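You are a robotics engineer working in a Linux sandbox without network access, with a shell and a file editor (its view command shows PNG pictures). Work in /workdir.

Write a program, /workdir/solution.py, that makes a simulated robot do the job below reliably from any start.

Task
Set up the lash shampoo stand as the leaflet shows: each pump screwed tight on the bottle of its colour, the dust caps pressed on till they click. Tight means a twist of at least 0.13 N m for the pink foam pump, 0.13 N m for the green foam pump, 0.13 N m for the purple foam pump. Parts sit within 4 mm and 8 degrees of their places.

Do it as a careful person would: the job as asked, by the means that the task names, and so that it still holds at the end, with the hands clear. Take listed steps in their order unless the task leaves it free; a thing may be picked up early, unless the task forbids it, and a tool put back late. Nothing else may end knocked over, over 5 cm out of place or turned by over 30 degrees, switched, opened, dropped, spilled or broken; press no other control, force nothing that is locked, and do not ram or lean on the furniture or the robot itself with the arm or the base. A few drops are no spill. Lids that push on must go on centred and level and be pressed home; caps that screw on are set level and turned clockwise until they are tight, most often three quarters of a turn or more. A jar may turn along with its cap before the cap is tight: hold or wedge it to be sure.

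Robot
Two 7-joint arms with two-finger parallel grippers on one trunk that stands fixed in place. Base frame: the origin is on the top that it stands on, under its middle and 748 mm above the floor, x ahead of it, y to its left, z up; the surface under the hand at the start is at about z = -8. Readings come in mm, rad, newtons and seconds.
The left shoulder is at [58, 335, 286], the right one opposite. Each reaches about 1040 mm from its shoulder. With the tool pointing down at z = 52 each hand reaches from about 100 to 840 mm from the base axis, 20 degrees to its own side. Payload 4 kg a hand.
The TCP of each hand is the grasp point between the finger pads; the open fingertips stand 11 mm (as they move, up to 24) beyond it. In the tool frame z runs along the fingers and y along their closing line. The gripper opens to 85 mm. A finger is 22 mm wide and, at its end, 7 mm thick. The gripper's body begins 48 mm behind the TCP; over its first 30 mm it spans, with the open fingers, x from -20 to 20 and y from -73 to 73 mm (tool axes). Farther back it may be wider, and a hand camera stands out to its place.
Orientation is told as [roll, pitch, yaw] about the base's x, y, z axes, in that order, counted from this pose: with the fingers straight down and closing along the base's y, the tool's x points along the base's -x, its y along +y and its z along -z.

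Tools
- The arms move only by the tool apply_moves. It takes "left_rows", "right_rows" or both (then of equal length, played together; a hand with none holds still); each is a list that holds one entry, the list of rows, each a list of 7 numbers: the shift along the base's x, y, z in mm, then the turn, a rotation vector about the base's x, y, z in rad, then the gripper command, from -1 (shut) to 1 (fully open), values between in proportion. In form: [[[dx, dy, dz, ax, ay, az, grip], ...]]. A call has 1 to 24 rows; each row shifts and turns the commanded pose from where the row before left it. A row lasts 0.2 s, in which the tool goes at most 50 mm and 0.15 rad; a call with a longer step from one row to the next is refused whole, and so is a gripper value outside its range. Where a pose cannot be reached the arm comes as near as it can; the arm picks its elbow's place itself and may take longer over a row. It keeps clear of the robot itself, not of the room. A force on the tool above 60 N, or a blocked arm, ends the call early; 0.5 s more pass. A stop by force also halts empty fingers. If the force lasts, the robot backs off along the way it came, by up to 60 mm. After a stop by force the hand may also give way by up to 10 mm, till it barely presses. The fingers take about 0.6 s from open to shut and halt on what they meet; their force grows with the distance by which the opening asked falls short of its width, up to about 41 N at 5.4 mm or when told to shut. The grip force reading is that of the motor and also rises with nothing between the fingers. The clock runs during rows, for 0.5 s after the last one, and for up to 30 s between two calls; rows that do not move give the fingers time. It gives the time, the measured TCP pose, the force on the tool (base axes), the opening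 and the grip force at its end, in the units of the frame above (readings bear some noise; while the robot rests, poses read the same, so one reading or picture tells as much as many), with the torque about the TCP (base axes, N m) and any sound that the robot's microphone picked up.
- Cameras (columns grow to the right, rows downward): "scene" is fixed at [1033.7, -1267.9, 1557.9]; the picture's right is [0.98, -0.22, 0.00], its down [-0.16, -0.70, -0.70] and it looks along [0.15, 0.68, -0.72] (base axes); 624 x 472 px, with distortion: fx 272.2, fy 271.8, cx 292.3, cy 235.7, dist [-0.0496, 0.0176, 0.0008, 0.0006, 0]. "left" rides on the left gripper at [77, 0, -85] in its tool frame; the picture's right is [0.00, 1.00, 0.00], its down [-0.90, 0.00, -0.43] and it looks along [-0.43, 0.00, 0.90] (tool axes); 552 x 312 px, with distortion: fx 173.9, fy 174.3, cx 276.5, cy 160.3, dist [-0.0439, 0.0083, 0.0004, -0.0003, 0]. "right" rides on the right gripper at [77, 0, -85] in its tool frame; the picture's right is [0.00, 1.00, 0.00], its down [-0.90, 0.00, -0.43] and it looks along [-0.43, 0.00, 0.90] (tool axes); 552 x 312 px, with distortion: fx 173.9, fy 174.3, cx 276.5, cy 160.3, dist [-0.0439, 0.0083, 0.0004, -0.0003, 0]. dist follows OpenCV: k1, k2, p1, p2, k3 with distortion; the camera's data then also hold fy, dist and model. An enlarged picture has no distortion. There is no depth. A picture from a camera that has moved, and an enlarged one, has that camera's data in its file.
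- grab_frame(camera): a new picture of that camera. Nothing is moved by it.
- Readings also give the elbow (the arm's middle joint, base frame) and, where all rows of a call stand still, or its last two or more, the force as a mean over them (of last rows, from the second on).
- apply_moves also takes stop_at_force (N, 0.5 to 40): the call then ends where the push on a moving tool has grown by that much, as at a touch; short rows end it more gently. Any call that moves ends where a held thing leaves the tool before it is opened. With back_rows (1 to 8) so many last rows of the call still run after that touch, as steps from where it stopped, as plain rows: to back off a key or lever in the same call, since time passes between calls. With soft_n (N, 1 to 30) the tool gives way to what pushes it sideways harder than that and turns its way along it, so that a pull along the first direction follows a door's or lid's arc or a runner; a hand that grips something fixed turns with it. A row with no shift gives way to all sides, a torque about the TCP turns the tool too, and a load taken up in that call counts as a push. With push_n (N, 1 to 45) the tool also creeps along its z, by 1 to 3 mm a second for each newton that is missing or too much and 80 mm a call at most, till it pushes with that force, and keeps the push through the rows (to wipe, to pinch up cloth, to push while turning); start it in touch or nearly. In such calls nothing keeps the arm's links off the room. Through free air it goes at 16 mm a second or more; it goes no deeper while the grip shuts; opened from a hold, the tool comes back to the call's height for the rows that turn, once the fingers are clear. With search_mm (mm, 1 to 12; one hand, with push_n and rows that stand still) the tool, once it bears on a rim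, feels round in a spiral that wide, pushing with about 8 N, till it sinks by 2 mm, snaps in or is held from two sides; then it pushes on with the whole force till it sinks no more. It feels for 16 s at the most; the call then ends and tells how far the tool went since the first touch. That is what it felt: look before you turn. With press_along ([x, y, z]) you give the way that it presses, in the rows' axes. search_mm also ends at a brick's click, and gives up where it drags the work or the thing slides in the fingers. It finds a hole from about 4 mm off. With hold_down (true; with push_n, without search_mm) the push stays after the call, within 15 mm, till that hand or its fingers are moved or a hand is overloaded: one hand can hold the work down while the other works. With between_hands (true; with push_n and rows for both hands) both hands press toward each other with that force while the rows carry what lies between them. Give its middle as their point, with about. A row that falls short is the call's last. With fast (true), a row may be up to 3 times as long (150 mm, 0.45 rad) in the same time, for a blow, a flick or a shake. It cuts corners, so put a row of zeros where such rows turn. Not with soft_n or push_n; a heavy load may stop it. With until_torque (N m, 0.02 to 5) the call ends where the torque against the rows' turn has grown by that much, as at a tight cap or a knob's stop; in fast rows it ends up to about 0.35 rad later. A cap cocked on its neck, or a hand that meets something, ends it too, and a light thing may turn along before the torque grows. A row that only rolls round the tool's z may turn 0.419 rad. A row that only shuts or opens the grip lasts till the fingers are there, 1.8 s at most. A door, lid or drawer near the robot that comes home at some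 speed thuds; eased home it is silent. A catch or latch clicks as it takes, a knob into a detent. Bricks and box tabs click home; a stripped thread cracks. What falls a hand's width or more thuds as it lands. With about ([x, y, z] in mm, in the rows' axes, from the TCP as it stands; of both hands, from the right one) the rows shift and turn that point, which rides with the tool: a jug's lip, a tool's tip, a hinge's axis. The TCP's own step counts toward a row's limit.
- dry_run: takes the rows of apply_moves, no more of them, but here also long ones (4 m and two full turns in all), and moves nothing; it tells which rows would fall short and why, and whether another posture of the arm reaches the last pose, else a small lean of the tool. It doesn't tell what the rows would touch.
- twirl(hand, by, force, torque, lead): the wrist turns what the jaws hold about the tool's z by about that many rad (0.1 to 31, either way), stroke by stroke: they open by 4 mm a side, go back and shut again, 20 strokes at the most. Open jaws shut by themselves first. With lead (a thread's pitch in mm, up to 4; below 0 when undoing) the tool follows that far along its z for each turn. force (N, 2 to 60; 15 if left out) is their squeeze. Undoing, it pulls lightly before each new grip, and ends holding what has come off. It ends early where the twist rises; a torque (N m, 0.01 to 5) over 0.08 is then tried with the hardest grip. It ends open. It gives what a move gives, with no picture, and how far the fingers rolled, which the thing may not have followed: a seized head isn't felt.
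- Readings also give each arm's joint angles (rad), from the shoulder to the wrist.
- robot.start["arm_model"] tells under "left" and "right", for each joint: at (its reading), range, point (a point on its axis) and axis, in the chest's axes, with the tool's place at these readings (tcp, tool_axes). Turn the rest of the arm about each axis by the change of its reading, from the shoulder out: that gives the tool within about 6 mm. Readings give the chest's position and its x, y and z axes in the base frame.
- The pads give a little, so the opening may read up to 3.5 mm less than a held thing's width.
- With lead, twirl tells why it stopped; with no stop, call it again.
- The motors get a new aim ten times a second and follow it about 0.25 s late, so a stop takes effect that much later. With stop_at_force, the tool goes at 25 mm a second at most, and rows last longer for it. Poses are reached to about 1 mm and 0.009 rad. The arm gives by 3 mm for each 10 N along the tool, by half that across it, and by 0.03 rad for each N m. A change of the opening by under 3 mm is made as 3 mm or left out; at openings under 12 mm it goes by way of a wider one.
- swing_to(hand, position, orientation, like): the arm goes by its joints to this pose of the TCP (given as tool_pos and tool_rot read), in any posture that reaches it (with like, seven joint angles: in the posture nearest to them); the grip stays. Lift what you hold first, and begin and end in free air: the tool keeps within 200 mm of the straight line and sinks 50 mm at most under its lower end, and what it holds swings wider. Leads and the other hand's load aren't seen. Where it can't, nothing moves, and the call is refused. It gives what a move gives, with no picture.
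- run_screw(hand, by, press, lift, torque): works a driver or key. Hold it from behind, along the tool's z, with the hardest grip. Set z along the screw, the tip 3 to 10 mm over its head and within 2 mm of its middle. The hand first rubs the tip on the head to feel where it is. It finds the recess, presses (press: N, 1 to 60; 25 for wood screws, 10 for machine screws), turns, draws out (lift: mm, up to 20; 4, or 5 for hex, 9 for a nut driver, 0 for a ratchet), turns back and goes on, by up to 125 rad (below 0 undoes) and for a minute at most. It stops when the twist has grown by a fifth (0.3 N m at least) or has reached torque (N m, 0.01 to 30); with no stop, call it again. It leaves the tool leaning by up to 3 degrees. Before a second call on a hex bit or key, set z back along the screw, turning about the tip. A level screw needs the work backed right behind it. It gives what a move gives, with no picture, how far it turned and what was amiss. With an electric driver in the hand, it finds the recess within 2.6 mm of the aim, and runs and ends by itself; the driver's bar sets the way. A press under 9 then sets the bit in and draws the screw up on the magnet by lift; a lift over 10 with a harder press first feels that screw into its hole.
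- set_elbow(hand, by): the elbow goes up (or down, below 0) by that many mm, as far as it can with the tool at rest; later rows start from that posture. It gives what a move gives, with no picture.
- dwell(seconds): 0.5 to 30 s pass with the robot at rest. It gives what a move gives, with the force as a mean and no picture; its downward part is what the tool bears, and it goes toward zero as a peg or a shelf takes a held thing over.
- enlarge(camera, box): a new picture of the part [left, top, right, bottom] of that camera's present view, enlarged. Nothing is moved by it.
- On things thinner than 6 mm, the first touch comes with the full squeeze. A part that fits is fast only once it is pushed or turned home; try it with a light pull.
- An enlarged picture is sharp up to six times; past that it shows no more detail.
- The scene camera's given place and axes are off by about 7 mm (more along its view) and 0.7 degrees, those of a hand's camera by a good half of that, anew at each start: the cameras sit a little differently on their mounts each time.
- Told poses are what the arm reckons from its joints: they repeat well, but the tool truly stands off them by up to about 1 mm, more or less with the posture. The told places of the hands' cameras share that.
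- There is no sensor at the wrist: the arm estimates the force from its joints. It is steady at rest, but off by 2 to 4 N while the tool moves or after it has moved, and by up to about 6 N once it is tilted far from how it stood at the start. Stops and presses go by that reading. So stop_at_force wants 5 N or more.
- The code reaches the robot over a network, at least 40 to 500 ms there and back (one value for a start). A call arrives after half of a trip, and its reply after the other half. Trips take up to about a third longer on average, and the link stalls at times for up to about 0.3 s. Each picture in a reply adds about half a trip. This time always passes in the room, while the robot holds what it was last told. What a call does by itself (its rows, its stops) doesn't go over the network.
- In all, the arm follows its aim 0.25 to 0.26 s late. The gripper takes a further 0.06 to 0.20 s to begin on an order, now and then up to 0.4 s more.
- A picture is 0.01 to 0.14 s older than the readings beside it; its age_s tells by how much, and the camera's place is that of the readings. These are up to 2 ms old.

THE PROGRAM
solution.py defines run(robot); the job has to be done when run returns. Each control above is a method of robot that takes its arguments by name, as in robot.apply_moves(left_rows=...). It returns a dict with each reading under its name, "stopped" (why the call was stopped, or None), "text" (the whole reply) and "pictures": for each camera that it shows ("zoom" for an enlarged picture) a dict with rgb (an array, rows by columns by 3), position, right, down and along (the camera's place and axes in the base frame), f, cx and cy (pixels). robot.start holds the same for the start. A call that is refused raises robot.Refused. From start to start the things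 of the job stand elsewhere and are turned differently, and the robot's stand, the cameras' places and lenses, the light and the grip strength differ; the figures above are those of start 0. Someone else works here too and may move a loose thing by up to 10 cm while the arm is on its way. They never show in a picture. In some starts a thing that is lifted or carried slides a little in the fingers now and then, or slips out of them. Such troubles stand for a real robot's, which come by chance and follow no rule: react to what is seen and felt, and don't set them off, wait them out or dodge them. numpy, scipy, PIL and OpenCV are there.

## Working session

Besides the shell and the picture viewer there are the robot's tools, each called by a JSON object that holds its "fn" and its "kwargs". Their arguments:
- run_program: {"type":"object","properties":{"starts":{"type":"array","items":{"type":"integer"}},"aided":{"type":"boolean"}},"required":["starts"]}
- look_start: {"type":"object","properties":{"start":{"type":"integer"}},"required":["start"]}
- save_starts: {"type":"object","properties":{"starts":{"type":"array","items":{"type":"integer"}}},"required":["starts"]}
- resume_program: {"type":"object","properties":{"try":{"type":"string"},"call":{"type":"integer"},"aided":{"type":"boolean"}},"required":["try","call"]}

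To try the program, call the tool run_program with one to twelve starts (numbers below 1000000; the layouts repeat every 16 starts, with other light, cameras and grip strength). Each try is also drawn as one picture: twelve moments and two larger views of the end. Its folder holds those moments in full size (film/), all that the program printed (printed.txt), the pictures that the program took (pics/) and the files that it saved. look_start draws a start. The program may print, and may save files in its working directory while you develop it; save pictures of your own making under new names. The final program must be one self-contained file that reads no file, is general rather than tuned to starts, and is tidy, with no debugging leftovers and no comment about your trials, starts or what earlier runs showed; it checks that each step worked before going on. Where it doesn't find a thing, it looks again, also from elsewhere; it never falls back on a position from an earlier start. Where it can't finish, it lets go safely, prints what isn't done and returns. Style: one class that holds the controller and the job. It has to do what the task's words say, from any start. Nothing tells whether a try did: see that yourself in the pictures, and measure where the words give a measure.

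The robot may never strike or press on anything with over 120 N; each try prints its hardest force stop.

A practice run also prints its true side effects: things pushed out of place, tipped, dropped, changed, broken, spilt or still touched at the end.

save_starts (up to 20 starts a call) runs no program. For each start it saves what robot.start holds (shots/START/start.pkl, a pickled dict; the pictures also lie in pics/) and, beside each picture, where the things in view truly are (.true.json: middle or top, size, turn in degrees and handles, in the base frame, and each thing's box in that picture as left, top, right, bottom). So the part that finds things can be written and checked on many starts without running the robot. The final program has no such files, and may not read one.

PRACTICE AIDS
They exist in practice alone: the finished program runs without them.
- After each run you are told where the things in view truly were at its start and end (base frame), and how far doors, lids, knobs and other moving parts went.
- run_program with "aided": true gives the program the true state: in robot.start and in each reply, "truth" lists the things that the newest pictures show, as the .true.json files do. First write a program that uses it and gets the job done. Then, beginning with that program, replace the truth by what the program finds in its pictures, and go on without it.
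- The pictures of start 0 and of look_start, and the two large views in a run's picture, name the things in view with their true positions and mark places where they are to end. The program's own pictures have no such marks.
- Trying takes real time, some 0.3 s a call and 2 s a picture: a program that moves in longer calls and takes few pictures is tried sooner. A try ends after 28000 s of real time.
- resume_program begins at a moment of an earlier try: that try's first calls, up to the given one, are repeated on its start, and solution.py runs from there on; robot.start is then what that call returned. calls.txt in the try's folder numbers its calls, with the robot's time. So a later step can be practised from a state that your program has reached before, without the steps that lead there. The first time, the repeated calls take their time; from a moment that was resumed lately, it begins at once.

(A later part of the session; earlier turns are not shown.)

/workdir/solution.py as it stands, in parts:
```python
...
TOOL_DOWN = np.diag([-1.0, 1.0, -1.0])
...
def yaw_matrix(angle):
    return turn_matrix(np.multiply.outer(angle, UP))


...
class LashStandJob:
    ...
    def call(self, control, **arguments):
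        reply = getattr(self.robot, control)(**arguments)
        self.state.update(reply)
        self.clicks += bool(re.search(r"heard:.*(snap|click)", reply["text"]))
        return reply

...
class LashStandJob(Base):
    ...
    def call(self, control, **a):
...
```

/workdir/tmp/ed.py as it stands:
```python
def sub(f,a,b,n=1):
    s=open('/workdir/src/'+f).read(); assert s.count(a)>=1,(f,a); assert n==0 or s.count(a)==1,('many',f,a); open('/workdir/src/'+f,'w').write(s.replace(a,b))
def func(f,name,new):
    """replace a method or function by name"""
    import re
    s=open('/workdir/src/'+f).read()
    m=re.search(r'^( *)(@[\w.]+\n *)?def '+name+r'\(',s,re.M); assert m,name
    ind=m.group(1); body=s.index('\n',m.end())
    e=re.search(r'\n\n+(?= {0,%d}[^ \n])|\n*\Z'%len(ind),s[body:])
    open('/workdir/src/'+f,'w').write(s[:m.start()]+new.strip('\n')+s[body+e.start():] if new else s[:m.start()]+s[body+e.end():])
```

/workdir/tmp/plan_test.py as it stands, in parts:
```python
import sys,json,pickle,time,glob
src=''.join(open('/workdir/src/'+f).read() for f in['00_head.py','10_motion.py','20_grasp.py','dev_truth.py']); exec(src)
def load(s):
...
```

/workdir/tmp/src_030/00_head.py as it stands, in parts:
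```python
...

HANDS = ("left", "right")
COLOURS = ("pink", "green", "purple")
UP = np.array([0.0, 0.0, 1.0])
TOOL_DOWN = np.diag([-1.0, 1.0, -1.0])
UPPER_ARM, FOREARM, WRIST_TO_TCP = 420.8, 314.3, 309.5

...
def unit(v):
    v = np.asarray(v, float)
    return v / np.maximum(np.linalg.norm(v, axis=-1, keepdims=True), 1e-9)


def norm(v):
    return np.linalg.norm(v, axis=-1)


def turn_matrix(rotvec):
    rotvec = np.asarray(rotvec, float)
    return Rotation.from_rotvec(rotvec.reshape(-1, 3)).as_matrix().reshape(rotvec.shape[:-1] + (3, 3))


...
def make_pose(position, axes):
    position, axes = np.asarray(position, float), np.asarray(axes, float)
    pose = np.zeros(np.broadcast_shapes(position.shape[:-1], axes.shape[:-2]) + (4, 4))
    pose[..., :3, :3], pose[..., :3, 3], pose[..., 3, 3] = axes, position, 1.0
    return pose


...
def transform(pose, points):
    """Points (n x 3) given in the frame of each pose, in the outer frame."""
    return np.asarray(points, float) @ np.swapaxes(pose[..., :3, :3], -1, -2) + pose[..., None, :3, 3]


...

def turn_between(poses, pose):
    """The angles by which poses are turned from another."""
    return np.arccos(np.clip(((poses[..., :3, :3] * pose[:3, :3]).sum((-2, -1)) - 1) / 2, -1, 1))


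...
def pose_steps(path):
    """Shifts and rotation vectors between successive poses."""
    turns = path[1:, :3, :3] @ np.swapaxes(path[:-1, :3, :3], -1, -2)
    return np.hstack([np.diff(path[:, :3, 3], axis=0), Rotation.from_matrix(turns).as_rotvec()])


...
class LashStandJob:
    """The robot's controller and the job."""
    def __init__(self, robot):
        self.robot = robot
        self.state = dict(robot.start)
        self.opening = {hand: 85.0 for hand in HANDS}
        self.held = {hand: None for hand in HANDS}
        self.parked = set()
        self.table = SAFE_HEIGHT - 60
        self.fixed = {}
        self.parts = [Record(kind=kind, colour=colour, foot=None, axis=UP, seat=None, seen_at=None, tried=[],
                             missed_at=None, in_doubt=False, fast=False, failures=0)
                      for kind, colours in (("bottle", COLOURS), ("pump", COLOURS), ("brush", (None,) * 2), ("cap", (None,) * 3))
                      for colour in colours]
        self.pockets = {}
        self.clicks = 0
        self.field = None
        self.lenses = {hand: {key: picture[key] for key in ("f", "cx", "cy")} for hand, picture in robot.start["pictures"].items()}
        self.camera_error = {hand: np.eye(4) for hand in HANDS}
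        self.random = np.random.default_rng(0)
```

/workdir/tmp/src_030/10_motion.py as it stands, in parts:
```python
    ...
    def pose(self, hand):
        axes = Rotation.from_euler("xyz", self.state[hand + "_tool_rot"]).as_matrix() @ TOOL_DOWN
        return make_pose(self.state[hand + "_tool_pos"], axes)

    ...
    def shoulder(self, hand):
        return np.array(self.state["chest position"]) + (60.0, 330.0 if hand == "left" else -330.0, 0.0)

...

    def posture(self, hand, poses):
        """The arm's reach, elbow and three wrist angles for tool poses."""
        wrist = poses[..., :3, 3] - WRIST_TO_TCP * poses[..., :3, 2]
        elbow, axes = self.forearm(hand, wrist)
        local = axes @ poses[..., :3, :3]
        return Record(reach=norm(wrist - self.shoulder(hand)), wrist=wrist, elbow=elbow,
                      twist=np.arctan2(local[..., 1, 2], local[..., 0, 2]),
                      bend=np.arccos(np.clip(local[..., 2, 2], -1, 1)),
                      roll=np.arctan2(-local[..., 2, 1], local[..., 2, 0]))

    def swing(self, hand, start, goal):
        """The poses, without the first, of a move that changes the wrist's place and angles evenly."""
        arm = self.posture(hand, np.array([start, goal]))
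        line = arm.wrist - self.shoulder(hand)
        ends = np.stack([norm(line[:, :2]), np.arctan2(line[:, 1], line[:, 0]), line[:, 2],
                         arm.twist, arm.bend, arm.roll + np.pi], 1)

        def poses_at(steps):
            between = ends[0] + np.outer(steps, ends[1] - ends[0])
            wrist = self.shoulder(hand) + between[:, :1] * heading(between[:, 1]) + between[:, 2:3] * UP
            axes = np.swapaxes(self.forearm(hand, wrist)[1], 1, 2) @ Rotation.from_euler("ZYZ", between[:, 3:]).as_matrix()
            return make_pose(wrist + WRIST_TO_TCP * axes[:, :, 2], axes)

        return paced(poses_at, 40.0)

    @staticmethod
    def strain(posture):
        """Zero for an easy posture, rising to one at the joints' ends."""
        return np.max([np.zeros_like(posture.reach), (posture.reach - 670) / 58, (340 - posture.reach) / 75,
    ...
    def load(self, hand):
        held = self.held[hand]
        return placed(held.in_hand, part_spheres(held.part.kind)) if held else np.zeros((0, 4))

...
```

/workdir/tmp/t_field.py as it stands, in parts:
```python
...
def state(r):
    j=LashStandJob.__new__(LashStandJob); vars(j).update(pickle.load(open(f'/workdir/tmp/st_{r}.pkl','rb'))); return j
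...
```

```bash
cd /workdir; python3 - <<'E'
exec(open('tmp/ed.py').read())
sub('00_head.py','''def turn_between(poses, pose):''','''def zyz_angles(axes):
    """The turns about z, the new y and the newest z that lead to these axes."""
    return np.stack([np.arctan2(axes[..., 1, 2], axes[..., 0, 2]), np.arccos(np.clip(axes[..., 2, 2], -1, 1)),
                     np.arctan2(axes[..., 2, 1], -axes[..., 2, 0])], -1)


def turn_between(poses, pose):''')
func('10_motion.py','forearm','''
    def links(self, hand, angles):
        """The joints' points and axes, and the tool's pose, for sets of joint angles."""
        model = self.arm_model[hand]
        moved = make_pose(self.state["chest position"], np.transpose(self.state["chest axes"]))
        points, axes = [], []
        for k, (point, axis) in enumerate(zip(np.array(model["point"]), unit(model["axis"]))):
            turn = turn_matrix(np.multiply.outer(angles[..., k] - model["at"][k], axis))
            moved = moved @ make_pose(point - turn @ point, turn)
            points.append(transform(moved, [point])[..., 0, :])
            axes.append(moved[..., :3, :3] @ axis)
        return Record(points=np.stack(points, -2), axes=np.stack(axes, -2), elbow=points[3], wrist=points[5],
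                      tool=moved @ make_pose(model["tcp"], np.transpose(model["tool_axes"])))
''')
func('10_motion.py','posture','''
    def posture(self, hand, poses):
        """Roughly, the arm's reach, elbow, wrist and joint angles for tool poses, with the elbow up and out."""
        side = SIDES[hand]
        wrist = poses[..., :3, 3] - WRIST_TO_TCP * poses[..., :3, 2]
        line = wrist - self.shoulder(hand)
        reach, ahead = norm(line), unit(line)
        along = np.minimum((reach ** 2 + UPPER_ARM ** 2 - FOREARM ** 2) / (2 * reach), UPPER_ARM - 0.5)
        left = unit(np.cross(UP, ahead))
        bulge = unit(np.cross(ahead, left) + ELBOW_OUT * side * left)
        upper = along[..., None] * ahead + np.sqrt(UPPER_ARM ** 2 - along ** 2)[..., None] * bulge
        hinge = np.cross(bulge, ahead)
        upper_axes, fore_axes = (np.stack([np.cross(hinge, link), hinge, link], -1) for link in (unit(upper), unit(line - upper)))
        flex = np.arccos(np.clip((upper_axes * fore_axes)[..., 2:].sum(-2), -1, 1))
        angles = np.concatenate([zyz_angles(upper_axes), flex, zyz_angles(np.swapaxes(fore_axes, -1, -2) @ poses[..., :3, :3] * (-1, -1, 1))], -1)
        return Record(reach=reach, wrist=wrist, elbow=self.shoulder(hand) + upper, roll=angles[..., 6],
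                      angles=angles * (-side, 1, side, 1, side, 1, side))

    def joints_for(self, hand, pose):
        """The joint angles of that posture, exactly."""
        angles = self.posture(hand, pose).angles
        for _ in range(4):
            arm = self.links(hand, angles)
            rates = np.hstack([np.cross(arm.axes, arm.tool[:3, 3] - arm.points), 300 * arm.axes])
            miss = pose_steps(np.array([arm.tool, pose]))[0] * (1, 1, 1, 300, 300, 300)
            angles = angles + rates @ np.linalg.solve(rates.T @ rates + 40 * np.eye(6), miss)
        return angles
''')
sub('00_head.py','HANDS = ("left", "right")\n','HANDS = ("left", "right")\nSIDES = {"left": 1, "right": -1}\n')
sub('00_head.py','UPPER_ARM, FOREARM, WRIST_TO_TCP = 420.8, 314.3, 309.5','UPPER_ARM, FOREARM, WRIST_TO_TCP, ELBOW_OUT = 420.8, 314.3, 309.5, 0.45')
sub('00_head.py','        self.opening = {hand: 85.0','        self.arm_model = robot.start["arm_model"]\n        self.opening = {hand: 85.0')
E
cat > tmp/t_ik.py <<'E'
exec(open('/workdir/tmp/lg.py').read())
s=pickle.load(open('shots/0/start.pkl','rb')); j=LashStandJob(Record(start=s))
for h in HANDS:
    p=j.pose(h); print(np.array(s[h+'_joint angles']), j.posture(h,p).angles, j.joints_for(h,p))
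    for q in (j.posture(h,p).angles,j.joints_for(h,p)): print(pose_steps(np.array([j.links(h,q).tool,p])))
    t=time.time(); j.joints_for(h,p); print(time.time()-t)
E
python3 tmp/t_ik.py; cat runs/030_start59/printed.txt | grep table
```

```text
[-0.48  0.59 -1.06  1.44  0.52  1.41  2.55] [-0.39  0.48 -0.83  1.47  0.36  1.35  2.68] [-0.38  0.5  -0.82  1.45  0.37  1.35  2.68]
[[ 9.03  0.63 -4.4  -0.    0.    0.  ]]
[[ 0. -0.  0.  0.  0. -0.]]
0.0011241436004638672
[-0.13  0.35 -0.78  1.56  0.25  1.33  2.46] [-0.28  0.39 -1.02  1.58  0.33  1.36  2.37] [-0.26  0.42 -1.    1.55  0.36  1.37  2.36]
[[11.28  1.81 -4.09 -0.    0.    0.  ]]
[[-0. -0.  0.  0. -0.  0.]]
0.001138925552368164
[2 3s cpu0] survey_table
[176 290s cpu74] table -7.1 {'stand': ([490.0, -33.0], -139), 'leaflet': ([380.0, 96.0], 57), 'rack': ([701.0, 204.0], 51), 'pump tray': ([700.0, 204.0], 51), 'sockets': ([354.0, -265.0], 55), 'bottle tray': ([355.0, -264.0], 55)}
```

```bash
cd /workdir; cat src/[0-9]*.py > solution.py; cat >> solution.py <<'E'

np.set_printoptions(precision=2, suppress=True, linewidth=220)
def run(robot):
    import time
    j=LashStandJob(robot); out=open('x.txt','w')
    def sw(h,pos,yaw=0,lean=(0,0,0),full=False):
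        goal=make_pose(pos,turn_matrix(lean)@yaw_matrix(yaw)@TOOL_DOWN); q=j.joints_for(h,goal); q0=np.array(j.state[h+'_joint angles']); t0=j.state['t']; p0=j.pose(h); w=time.time()
        path=j.links(h,np.linspace(q0,q,30)).tool[:,:3,3]; dev=norm(path-np.linspace(path[0],path[-1],30)).max(); sink=min(path[0,2],path[-1,2])-path[:,2].min()
        try: r=j.call('swing_to',hand=h,position=list(map(float,pos)),orientation=Rotation.from_matrix(goal[:3,:3]@TOOL_DOWN).as_euler('xyz').tolist(),like=q.tolist())
        except robot.Refused as e: print(h,pos,'dev %.0f sink %.0f'%(dev,sink),'REFUSED',e,q,file=out); return
        print(h,pos,'dt %.2f real %.1f len %.0f dq %.2f dev %.0f sink %.0f'%(r['t']-t0,time.time()-w,norm(np.diff(path,axis=0)).sum(),np.abs(q-q0).max(),dev,sink),'qerr',np.array(r[h+'_joint angles'])-q,'miss',pose_steps(np.array([j.pose(h),goal]))[0]*(1,1,1,100,100,100),r['stopped'],r[h+'_contact_force'],file=out)
        if full: print(r['text'][:500],file=out)
    sw('right',(432,-157,340),full=True)
    sw('right',(432,-157,340))
    sw('right',(432,-157,300))
    sw('right',(432,-257,300))
    sw('right',(330,-520,360),-1.6)
    sw('left',(330,520,360),1.6)
    sw('right',(600,-60,120),0)
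    sw('right',(600,-60,60),0)
    sw('right',(600,-60,30),0,full=True)
    sw('right',(600,-60,120),-2)
    sw('right',(600,-60,120),-4)
    sw('right',(460,-53,150),0)
    sw('right',(460,-53,60),0)
    sw('right',(460,-53,150),0,(0.5,0,0))
    sw('right',(366,-166,150),0)
    sw('right',(366,-166,115),0)
    sw('right',(366,-166,250),0)
    sw('right',(600,200,300),0.5,(0.3,-0.3,0))
    sw('right',(330,-520,360),-1.6)
    sw('right',(600,200,300),0.5,(0.3,-0.3,0))
    sw('right',(100,-720,360),-1.6)
    sw('right',(330,-520,360),-1.6)
    sw('right',(600,-100,300),0,(0.9,0,0))
    sw('right',(500,-300,300),0,(-0.9,0,0))
    sw('right',(330,-520,360),-1.6)
    sw('left',(600,0,340),-0.5,(0,-0.2,0))
    sw('left',(330,520,360),1.6)
    out.close()
E
cp solution.py tmp/x_swing.py
```

```text
(no output)
```

{"fn": "run_program", "kwargs": {"starts": [0], "aided": true}}

```text
start 0: the program ran to its end; ended at 132 s after 27 calls; force stops 0; side effects: none; picture: runs/031_start0/film.png
truly, at the start (base frame, mm): foamer stand middle [460.0, -53.0, 8.0], turned -64.0 degrees; pink foamer bottle middle [366.0, -166.0, 45.0], turned 146.0 degrees; green foamer bottle middle [418.0, -305.0, 45.0], turned 46.0 degrees; purple foamer bottle middle [239.0, -175.0, 45.0], turned -148.0 degrees; cleansing brush middle [252.0, -246.0, 47.0], turned 49.0 degrees; cleansing brush middle [305.0, -185.0, 47.0], turned 49.0 degrees; pink foam pump middle [783.0, 386.0, 10.0], turned -159.0 degrees; clear dust cap middle [645.0, 1.0, 9.0], turned 4.0 degrees; green foam pump middle [546.0, 381.0, 10.0], turned -48.0 degrees; clear dust cap middle [742.0, 120.0, 15.0], turned 68.0 degrees; purple foam pump middle [641.0, 204.0, 16.0], turned -23.0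 degrees; clear dust cap middle [781.0, 159.0, 15.0], turned 126.0 degrees; pump tray middle [673.0, 182.0, 33.0], turned 48.0 degrees; bottle tray middle [324.0, -255.0, 7.0], turned 49.0 degrees; lash shampoo stand leaflet middle [253.0, 150.0, 124.0], turned 43.0 degrees; pink staff t-shirt middle [344.0, 597.0, 40.0], its own corners (two of the hem, then the upper outer ends) [[420.0, 541.0, 0.0], [324.0, 590.0, -2.0], [490.0, 640.0, 8.0], [356.0, 507.0, -2.0]], the middle of its top edge [283.0, 695.0, 1.0], 12% lying open
truly, at the end (base frame, mm): foamer stand middle [460.0, -53.0, 8.0], turned -64.0 degrees; pink foamer bottle middle [366.0, -166.0, 45.0], turned 146.0 degrees; green foamer bottle middle [418.0, -305.0, 45.0], turned 46.0 degrees; purple foamer bottle middle [239.0, -175.0, 45.0], turned -148.0 degrees; pink foam pump middle [783.0, 386.0, 10.0], turned -159.0 degrees; clear dust cap middle [645.0, 1.0, 9.0], turned 4.0 degrees; green foam pump middle [546.0, 381.0, 10.0], turned -48.0 degrees; clear dust cap middle [742.0, 120.0, 15.0], turned 68.0 degrees; purple foam pump middle [641.0, 204.0, 16.0], turned -23.0 degrees; clear dust cap middle [781.0, 159.0, 15.0], turned 126.0 degrees; pink staff t-shirt middle [344.0, 597.0, 40.0], its own corners (two of the hem, then the upper outer ends) [[420.0, 541.0, 0.0], [324.0, 590.0, -2.0], [490.0, 640.0, 8.0], [356.0, 507.0, -2.0]], the middle of its top edge [283.0, 695.0, 1.0], 12% lying open; linen tub middle [353.0, 620.0, 34.0], turned 48.0 degrees
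```

```bash
cd /workdir; cat runs/031_start0/x.txt | cut -c1-330
```

```text
right (432, -157, 340) dt 1.40 real 0.9 len 38 dq 0.24 dev 2 sink 0 qerr [-0. -0.  0.  0. -0. -0.  0.] miss [ 0.3  0.2 -0.1 -0.2  0.2 -0. ] None [-0.5, 0.2, -1.2]
t: 1.4
left_tool_pos: [514.2, 267.1, 280.6]
left_tool_rot: [0.002, 0.0, 0.0]
left_contact_force: [0.1, 0.0, 0.0]
left_moment: [0.01, 0.01, 0.0]
left_opening: 85.2
left_grasp_force: 0.0
left_joint angles: [-0.483, 0.59, -1.061, 1.443, 0.517, 1.407, 2.553]
left_elbow: [259.0, 443.9, 639.0]
right_tool_pos: [431.7, -157.2, 340.1]
right_tool_rot: [0.002, -0.002, 0.0]
right_contact_force: [-0.5, 0.2, -1.2]
right_moment: [0.01, 0.12, 0.11]
right_opening: 85.2
right_grasp_force: 0.2
right_joint angles: 
right (432, -157, 340) dt 0.70 real 0.5 len 0 dq 0.00 dev 0 sink 0 qerr [-0. -0.  0.  0. -0. -0.  0.] miss [ 0.2  0.3 -0.1 -0.2  0.   0. ] None [-0.4, 0.2, -1.2]
right (432, -157, 300) dt 1.10 real 0.7 len 40 dq 0.11 dev 1 sink 0 qerr [-0.  0. -0.  0.  0. -0. -0.] miss [ 0.3 -0.1  0.5  0.  -0.2  0. ] None [-0.5, 0.4, -1.1]
right (432, -257, 300) dt 1.80 real 1.1 len 100 dq 0.38 dev 4 sink 0 qerr [-0.   -0.    0.    0.   -0.   -0.    0.01] miss [-0.5  0.9 -0.2 -0.2  0.2 -0. ] None [-0.9, 0.7, -0.9]
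right (330, -520, 360) dt 3.60 real 2.2 len 297 dq 1.13 dev 31 sink 0 qerr [ 0.01 -0.01  0.02 -0.   -0.01  0.    0.01] miss [-0.4   0.2  -0.5  -0.41 -0.19 -0.3 ] None [-0.1, 1.5, -0.8]
left (330, 520, 360) dt 4.00 real 2.7 len 335 dq 1.29 dev 44 sink 0 qerr [-0.01 -0.01  0.    0.   -0.01 -0.01  0.01] miss [ 0.2   0.3   0.1  -0.3  -0.01 -0.2 ] None [2.1, 0.2, 0.2]
right (600, -60, 120) dt 5.80 real 3.6 len 647 dq 1.98 dev 128 sink 0 qerr [-0.  0. -0. -0.  0.  0. -0.] miss [-0.1  0.1  0.3  0.2 -0.1 -0. ] None [0.1, 0.9, -0.6]
right (600, -60, 60) dt 1.10 real 1.0 len 59 dq 0.13 dev 1 sink 0 qerr [-0.  0. -0. -0.  0.  0. -0.] miss [ 0.2  0.1  0.8  0.2 -0.3 -0. ] None [-0.8, 1.0, 0.1]
right (600, -60, 30) dt 0.90 real 0.6 len 29 dq 0.06 dev 0 sink 0 qerr [ 0.  0.  0. -0. -0.  0.  0.] miss [-0.2 -0.6  0.2  0.  -0.1  0. ] None [-0.4, 0.5, 0.1]
t: 20.4
left_tool_pos: [330.0, 519.9, 359.9]
left_tool_rot: [-0.002, -0.003, 1.6]
left_contact_force: [1.9, 0.3, 0.0]
left_moment: [0.01, 0.15, -0.03]
left_opening: 85.2
left_grasp_force: 0.0
left_joint angles: [-1.773, 0.295, -1.485, 1.62, 0.297, 1.497, 1.81]
left_elbow: [25.8, 442.1, 689.8]
right_tool_pos: [600.2, -59.4, 29.8]
right_tool_rot: [0.0, 0.001, 0.0]
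right_contact_force: [-0.4, 0.5, 0.1]
right_moment: [0.03, 0.06, -0.03]
right_opening: 85.2
right_grasp_force: 0.1
right_joint angles: 
right (600, -60, 120) dt 6.40 real 4.2 len 90 dq 1.96 dev 2 sink 0 qerr [ 0.01 -0.01  0.03  0.   -0.03 -0.01  0.01] miss [ 0.   -0.4   0.2  -0.36  0.17  0.2 ] None [0.4, -0.2, -0.3]
right (600, -60, 120) dt 6.50 real 4.7 len 1 dq 2.01 dev 0 sink 0 qerr [ 0.   -0.    0.01  0.   -0.01 -0.    0.01] miss [-0.1   0.5   0.   -0.21  0.09 -0.18] None [-0.9, 0.2, 0.4]
right (460, -53, 150) dt 11.50 real 7.4 len 144 dq 3.73 dev 7 sink 0 qerr [-0.01  0.01 -0.02  0.    0.01 -0.   -0.01] miss [ 0.1  0.4  0.7 -0.4  0.   0.2] None [-1.1, -0.4, 0.1]
right (460, -53, 60) dt 1.40 real 1.2 len 90 dq 0.21 dev 3 sink 0 qerr [-0.01  0.01 -0.01  0.    0.01  0.   -0.01] miss [-0.3  0.1  1.  -0.4 -0.1  0.2] None [0.7, 0.8, 0.4]
right (460, -53, 150) dt 2.90 real 1.9 len 99 dq 0.78 dev 17 sink 0 qerr [-0.    0.   -0.   -0.    0.01  0.01 -0.01] miss [-0.2  0.1 -0.4  0.3 -0.3 -0. ] None [0.7, -0.2, -1.0]
right (366, -166, 150) dt 2.90 real 1.8 len 156 dq 0.70 dev 23 sink 5 qerr [-0.01  0.   -0.   -0.   -0.    0.    0.  ] miss [ 0.4  0.   0.2 -0.4 -0.3 -0.2] None [0.3, 0.3, -1.0]
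right (366, -166, 115) dt 1.00 real 0.9 len 35 dq 0.10 dev 1 sink 0 qerr [-0.01  0.01 -0.02  0.    0.01  0.   -0.02] miss [0.6 0.  0.2 0.  0.  0. ] None [-0.1, 0.2, -1.1]
right (366, -166, 250) dt 2.00 real 1.3 len 137 dq 0.40 dev 10 sink 0 qerr [ 0.01 -0.01  0.01  0.   -0.01 -0.    0.  ] miss [ 0.5 -0.4  0.   0.2  0.2  0. ] None [-0.8, -0.5, -1.6]
right (600, 200, 300) dt 3.80 real 2.6 len 450 dq 1.20 dev 49 sink 0 qerr [ 0.    0.01 -0.01 -0.01  0.01  0.01  0.  ] miss [ 0.   -0.8  -0.4   0.23 -0.34 -0.29] None [-0.3, 0.0, -0.4]
right (330, -520, 360) dt 6.80 real 4.7 len 906 dq 2.40 dev 216 sink 0 qerr [-0.01 -0.01  0.01  0.   -0.01 -0.01  0.01] miss [-0.1   0.3  -0.2   0.51  0.28  0.2 ] None [-0.4, 1.5, -0.9]
right (600, 200, 300) dt 6.80 real 4.7 len 906 dq 2.40 dev 217 sink 0 qerr [ 0.   -0.    0.01 -0.   -0.    0.   -0.  ] miss [ 0.1  -0.6  -0.4   0.09 -0.07  0.31] None [-0.1, 1.0, -0.5]
right (100, -720, 360) dt 8.00 real 5.6 len 1367 dq 2.88 dev 382 sink 0 qerr [ 0.01 -0.    0.01 -0.   -0.01  0.    0.  ] miss [-0.1  -0.5  -0.1  -0.51 -0.19  0.1 ] None [-0.4, 0.2, -1.2]
right (330, -520, 360) dt 3.30 real 2.4 len 314 dq 0.88 dev 34 sink 0 qerr [-0.01 -0.01  0.01  0.   -0.01 -0.01  0.01] miss [-0.1  -0.7   0.2   0.01  0.4   0.2 ] None [-0.5, -0.5, -0.5]
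right (600, -100, 300) dt 14.50 real 9.1 len 515 dq 4.84 dev 50 sink 0 qerr [ 0.02 -0.01  0.05  0.   -0.04  0.02  0.03] miss [-0.1  0.   0.  -0.2  0.   0. ] None [-0.2, 0.0, -1.5]
right (500, -300, 300) dt 15.80 real 10.4 len 387 dq 5.22 dev 137 sink 93 qerr [ 0.01 -0.    0.01  0.   -0.   -0.01 -0.  ] miss [-0.1  0.   0.3  0.2  0.3 -0.2] None [-0.3, 1.0, -0.2]
right (330, -520, 360) dt 5.70 real 3.8 len 301 dq 1.96 dev 56 sink 3 qerr [ 0.   -0.01  0.02  0.   -0.01 -0.    0.01] miss [-0.2  -0.2   0.2  -0.01 -0.2  -0.  ] None [-0.6, 0.8, -1.0]
left (600, 0, 340) dt 6.30 real 3.7 len 661 dq 2.18 dev 140 sink 0 qerr [-0.    0.   -0.01 -0.    0.   -0.   -0.01] miss [-0.2   0.1   0.5   0.24 -0.16 -0.6 ] None [1.0, 1.6, 0.8]
left (330, 520, 360) dt 6.30 real 4.1 len 661 dq 2.18 dev 140 sink 0 qerr [-0.   -0.01  0.01  0.   -0.01 -0.01  0.02] miss [-0.2   0.    0.1  -0.3  -0.01  0.3 ] None [1.3, 0.8, -1.4]
```

```bash
cd /workdir; for d in runs/030_*; do echo $d $(stat -c %y $d/printed.txt 2>/dev/null| cut -c12-19) $(stat -c %y $d/log.pkl 2>/dev/null| cut -c12-19) $(stat -c %w $d | cut -c12-19) $(tail -1 $d/calls.txt 2>/dev/null) $(grep -o 'cpu[0-9]*' $d/printed.txt 2>/dev/null| tail -1) $(ls $d/pics 2>/dev/null| wc -l); done; python3 - <<'E'
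import collections
T=collections.Counter();N=collections.Counter();t0=0
for l in open('/workdir/runs/030_start59/calls.txt'):
    a=l.split(); t=float(a[1]); T[a[3]]+=t-t0; N[a[3]]+=1; t0=t
print(T,N)
E
grep -E '==|screw|press_home|Setback' runs/030_start59/printed.txt | cut -c1-90 | tr '\n' ';'
```

```text
runs/030_start48 08:09:20 08:09:20 07:39:59 845 1088.7 s dry_run cpu120 282
runs/030_start49 09:18:45 09:18:45 07:39:40 3034 5160.6 s apply_moves cpu457 1706
runs/030_start50 09:27:12 09:27:08 07:39:41 3107 5102.4 s apply_moves cpu150 408
runs/030_start51 09:35:06 09:35:06 07:39:59 4706 5631.4 s apply_moves cpu256 828
runs/030_start52 07:39:29 07:43:26 07:39:26 cpu0 144
runs/030_start53 07:39:44 07:40:59 07:39:41 136 70.2 s enlarge cpu0 134
runs/030_start54 07:39:29 07:43:26 07:39:26 cpu0 134
runs/030_start55 08:29:46 08:29:46 07:39:26 2507 2413.4 s apply_moves cpu189 310
runs/030_start56 09:01:23 09:01:23 07:39:41 2245 3874.9 s apply_moves cpu165 394
runs/030_start57 09:27:19 09:27:19 07:39:57 3078 5164.7 s apply_moves cpu145 412
runs/030_start58 07:40:01 07:43:23 07:39:59 cpu0 112
runs/030_start59 08:31:26 08:31:22 07:39:25 1255 2441.7 s apply_moves cpu118 402
Counter({'apply_moves': 2065.9000000000015, 'dry_run': 217.9999999999987, 'enlarge': 157.7999999999995}) Counter({'apply_moves': 899, 'enlarge': 198, 'dry_run': 158})
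[0 0s cpu0] == get_bearings;[176 290s cpu75] == install green bottle;[215 384s cpu78] == install pink bottle;[254 454s cpu80] == install purple bottle;[294 525s cpu83] == install green pump;[334 606s cpu85] screw green pump;Setback: the green pump did not come tight.;[422 788s cpu86] == install green pump;[429 805s cpu87] screw green pump;Setback: the green pump did not come tight.;[521 995s cpu88] == install green pump;[528 1012s cpu88] screw green pump;Setback: the green pump did not come tight.;[616 1196s cpu89] == install green pump;[623 1213s cpu90] screw green pump;Setback: the green pump did not come tight.;[720 1415s cpu91] == install pink pump;[789 1536s cpu97] screw pink pump;[833 1644s cpu98] == install purple pump;[898 1755s cpu104] screw purple pump;[947 1871s cpu104] == install green pump;[953 1878s cpu105] screw green pump;[1001 1991s cpu106] == install cap;[1036 2045s cpu107] press_home cap;[1047 2067s cpu108] == install cap;[1082 2120s cpu109] press_home cap;[1093 2140s cpu109] == install cap;Setback: the cap slipped out of the fingers.;[1113 2172s cpu110] == install cap;[1164 2269s cpu113] press_home cap;[1176 2295s cpu114] == install brush;[1214 2364s cpu116] == install brush;[1253 2436s cpu118] == clear_hand left;[1253 2436s cpu118] == clear_hand right;
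```

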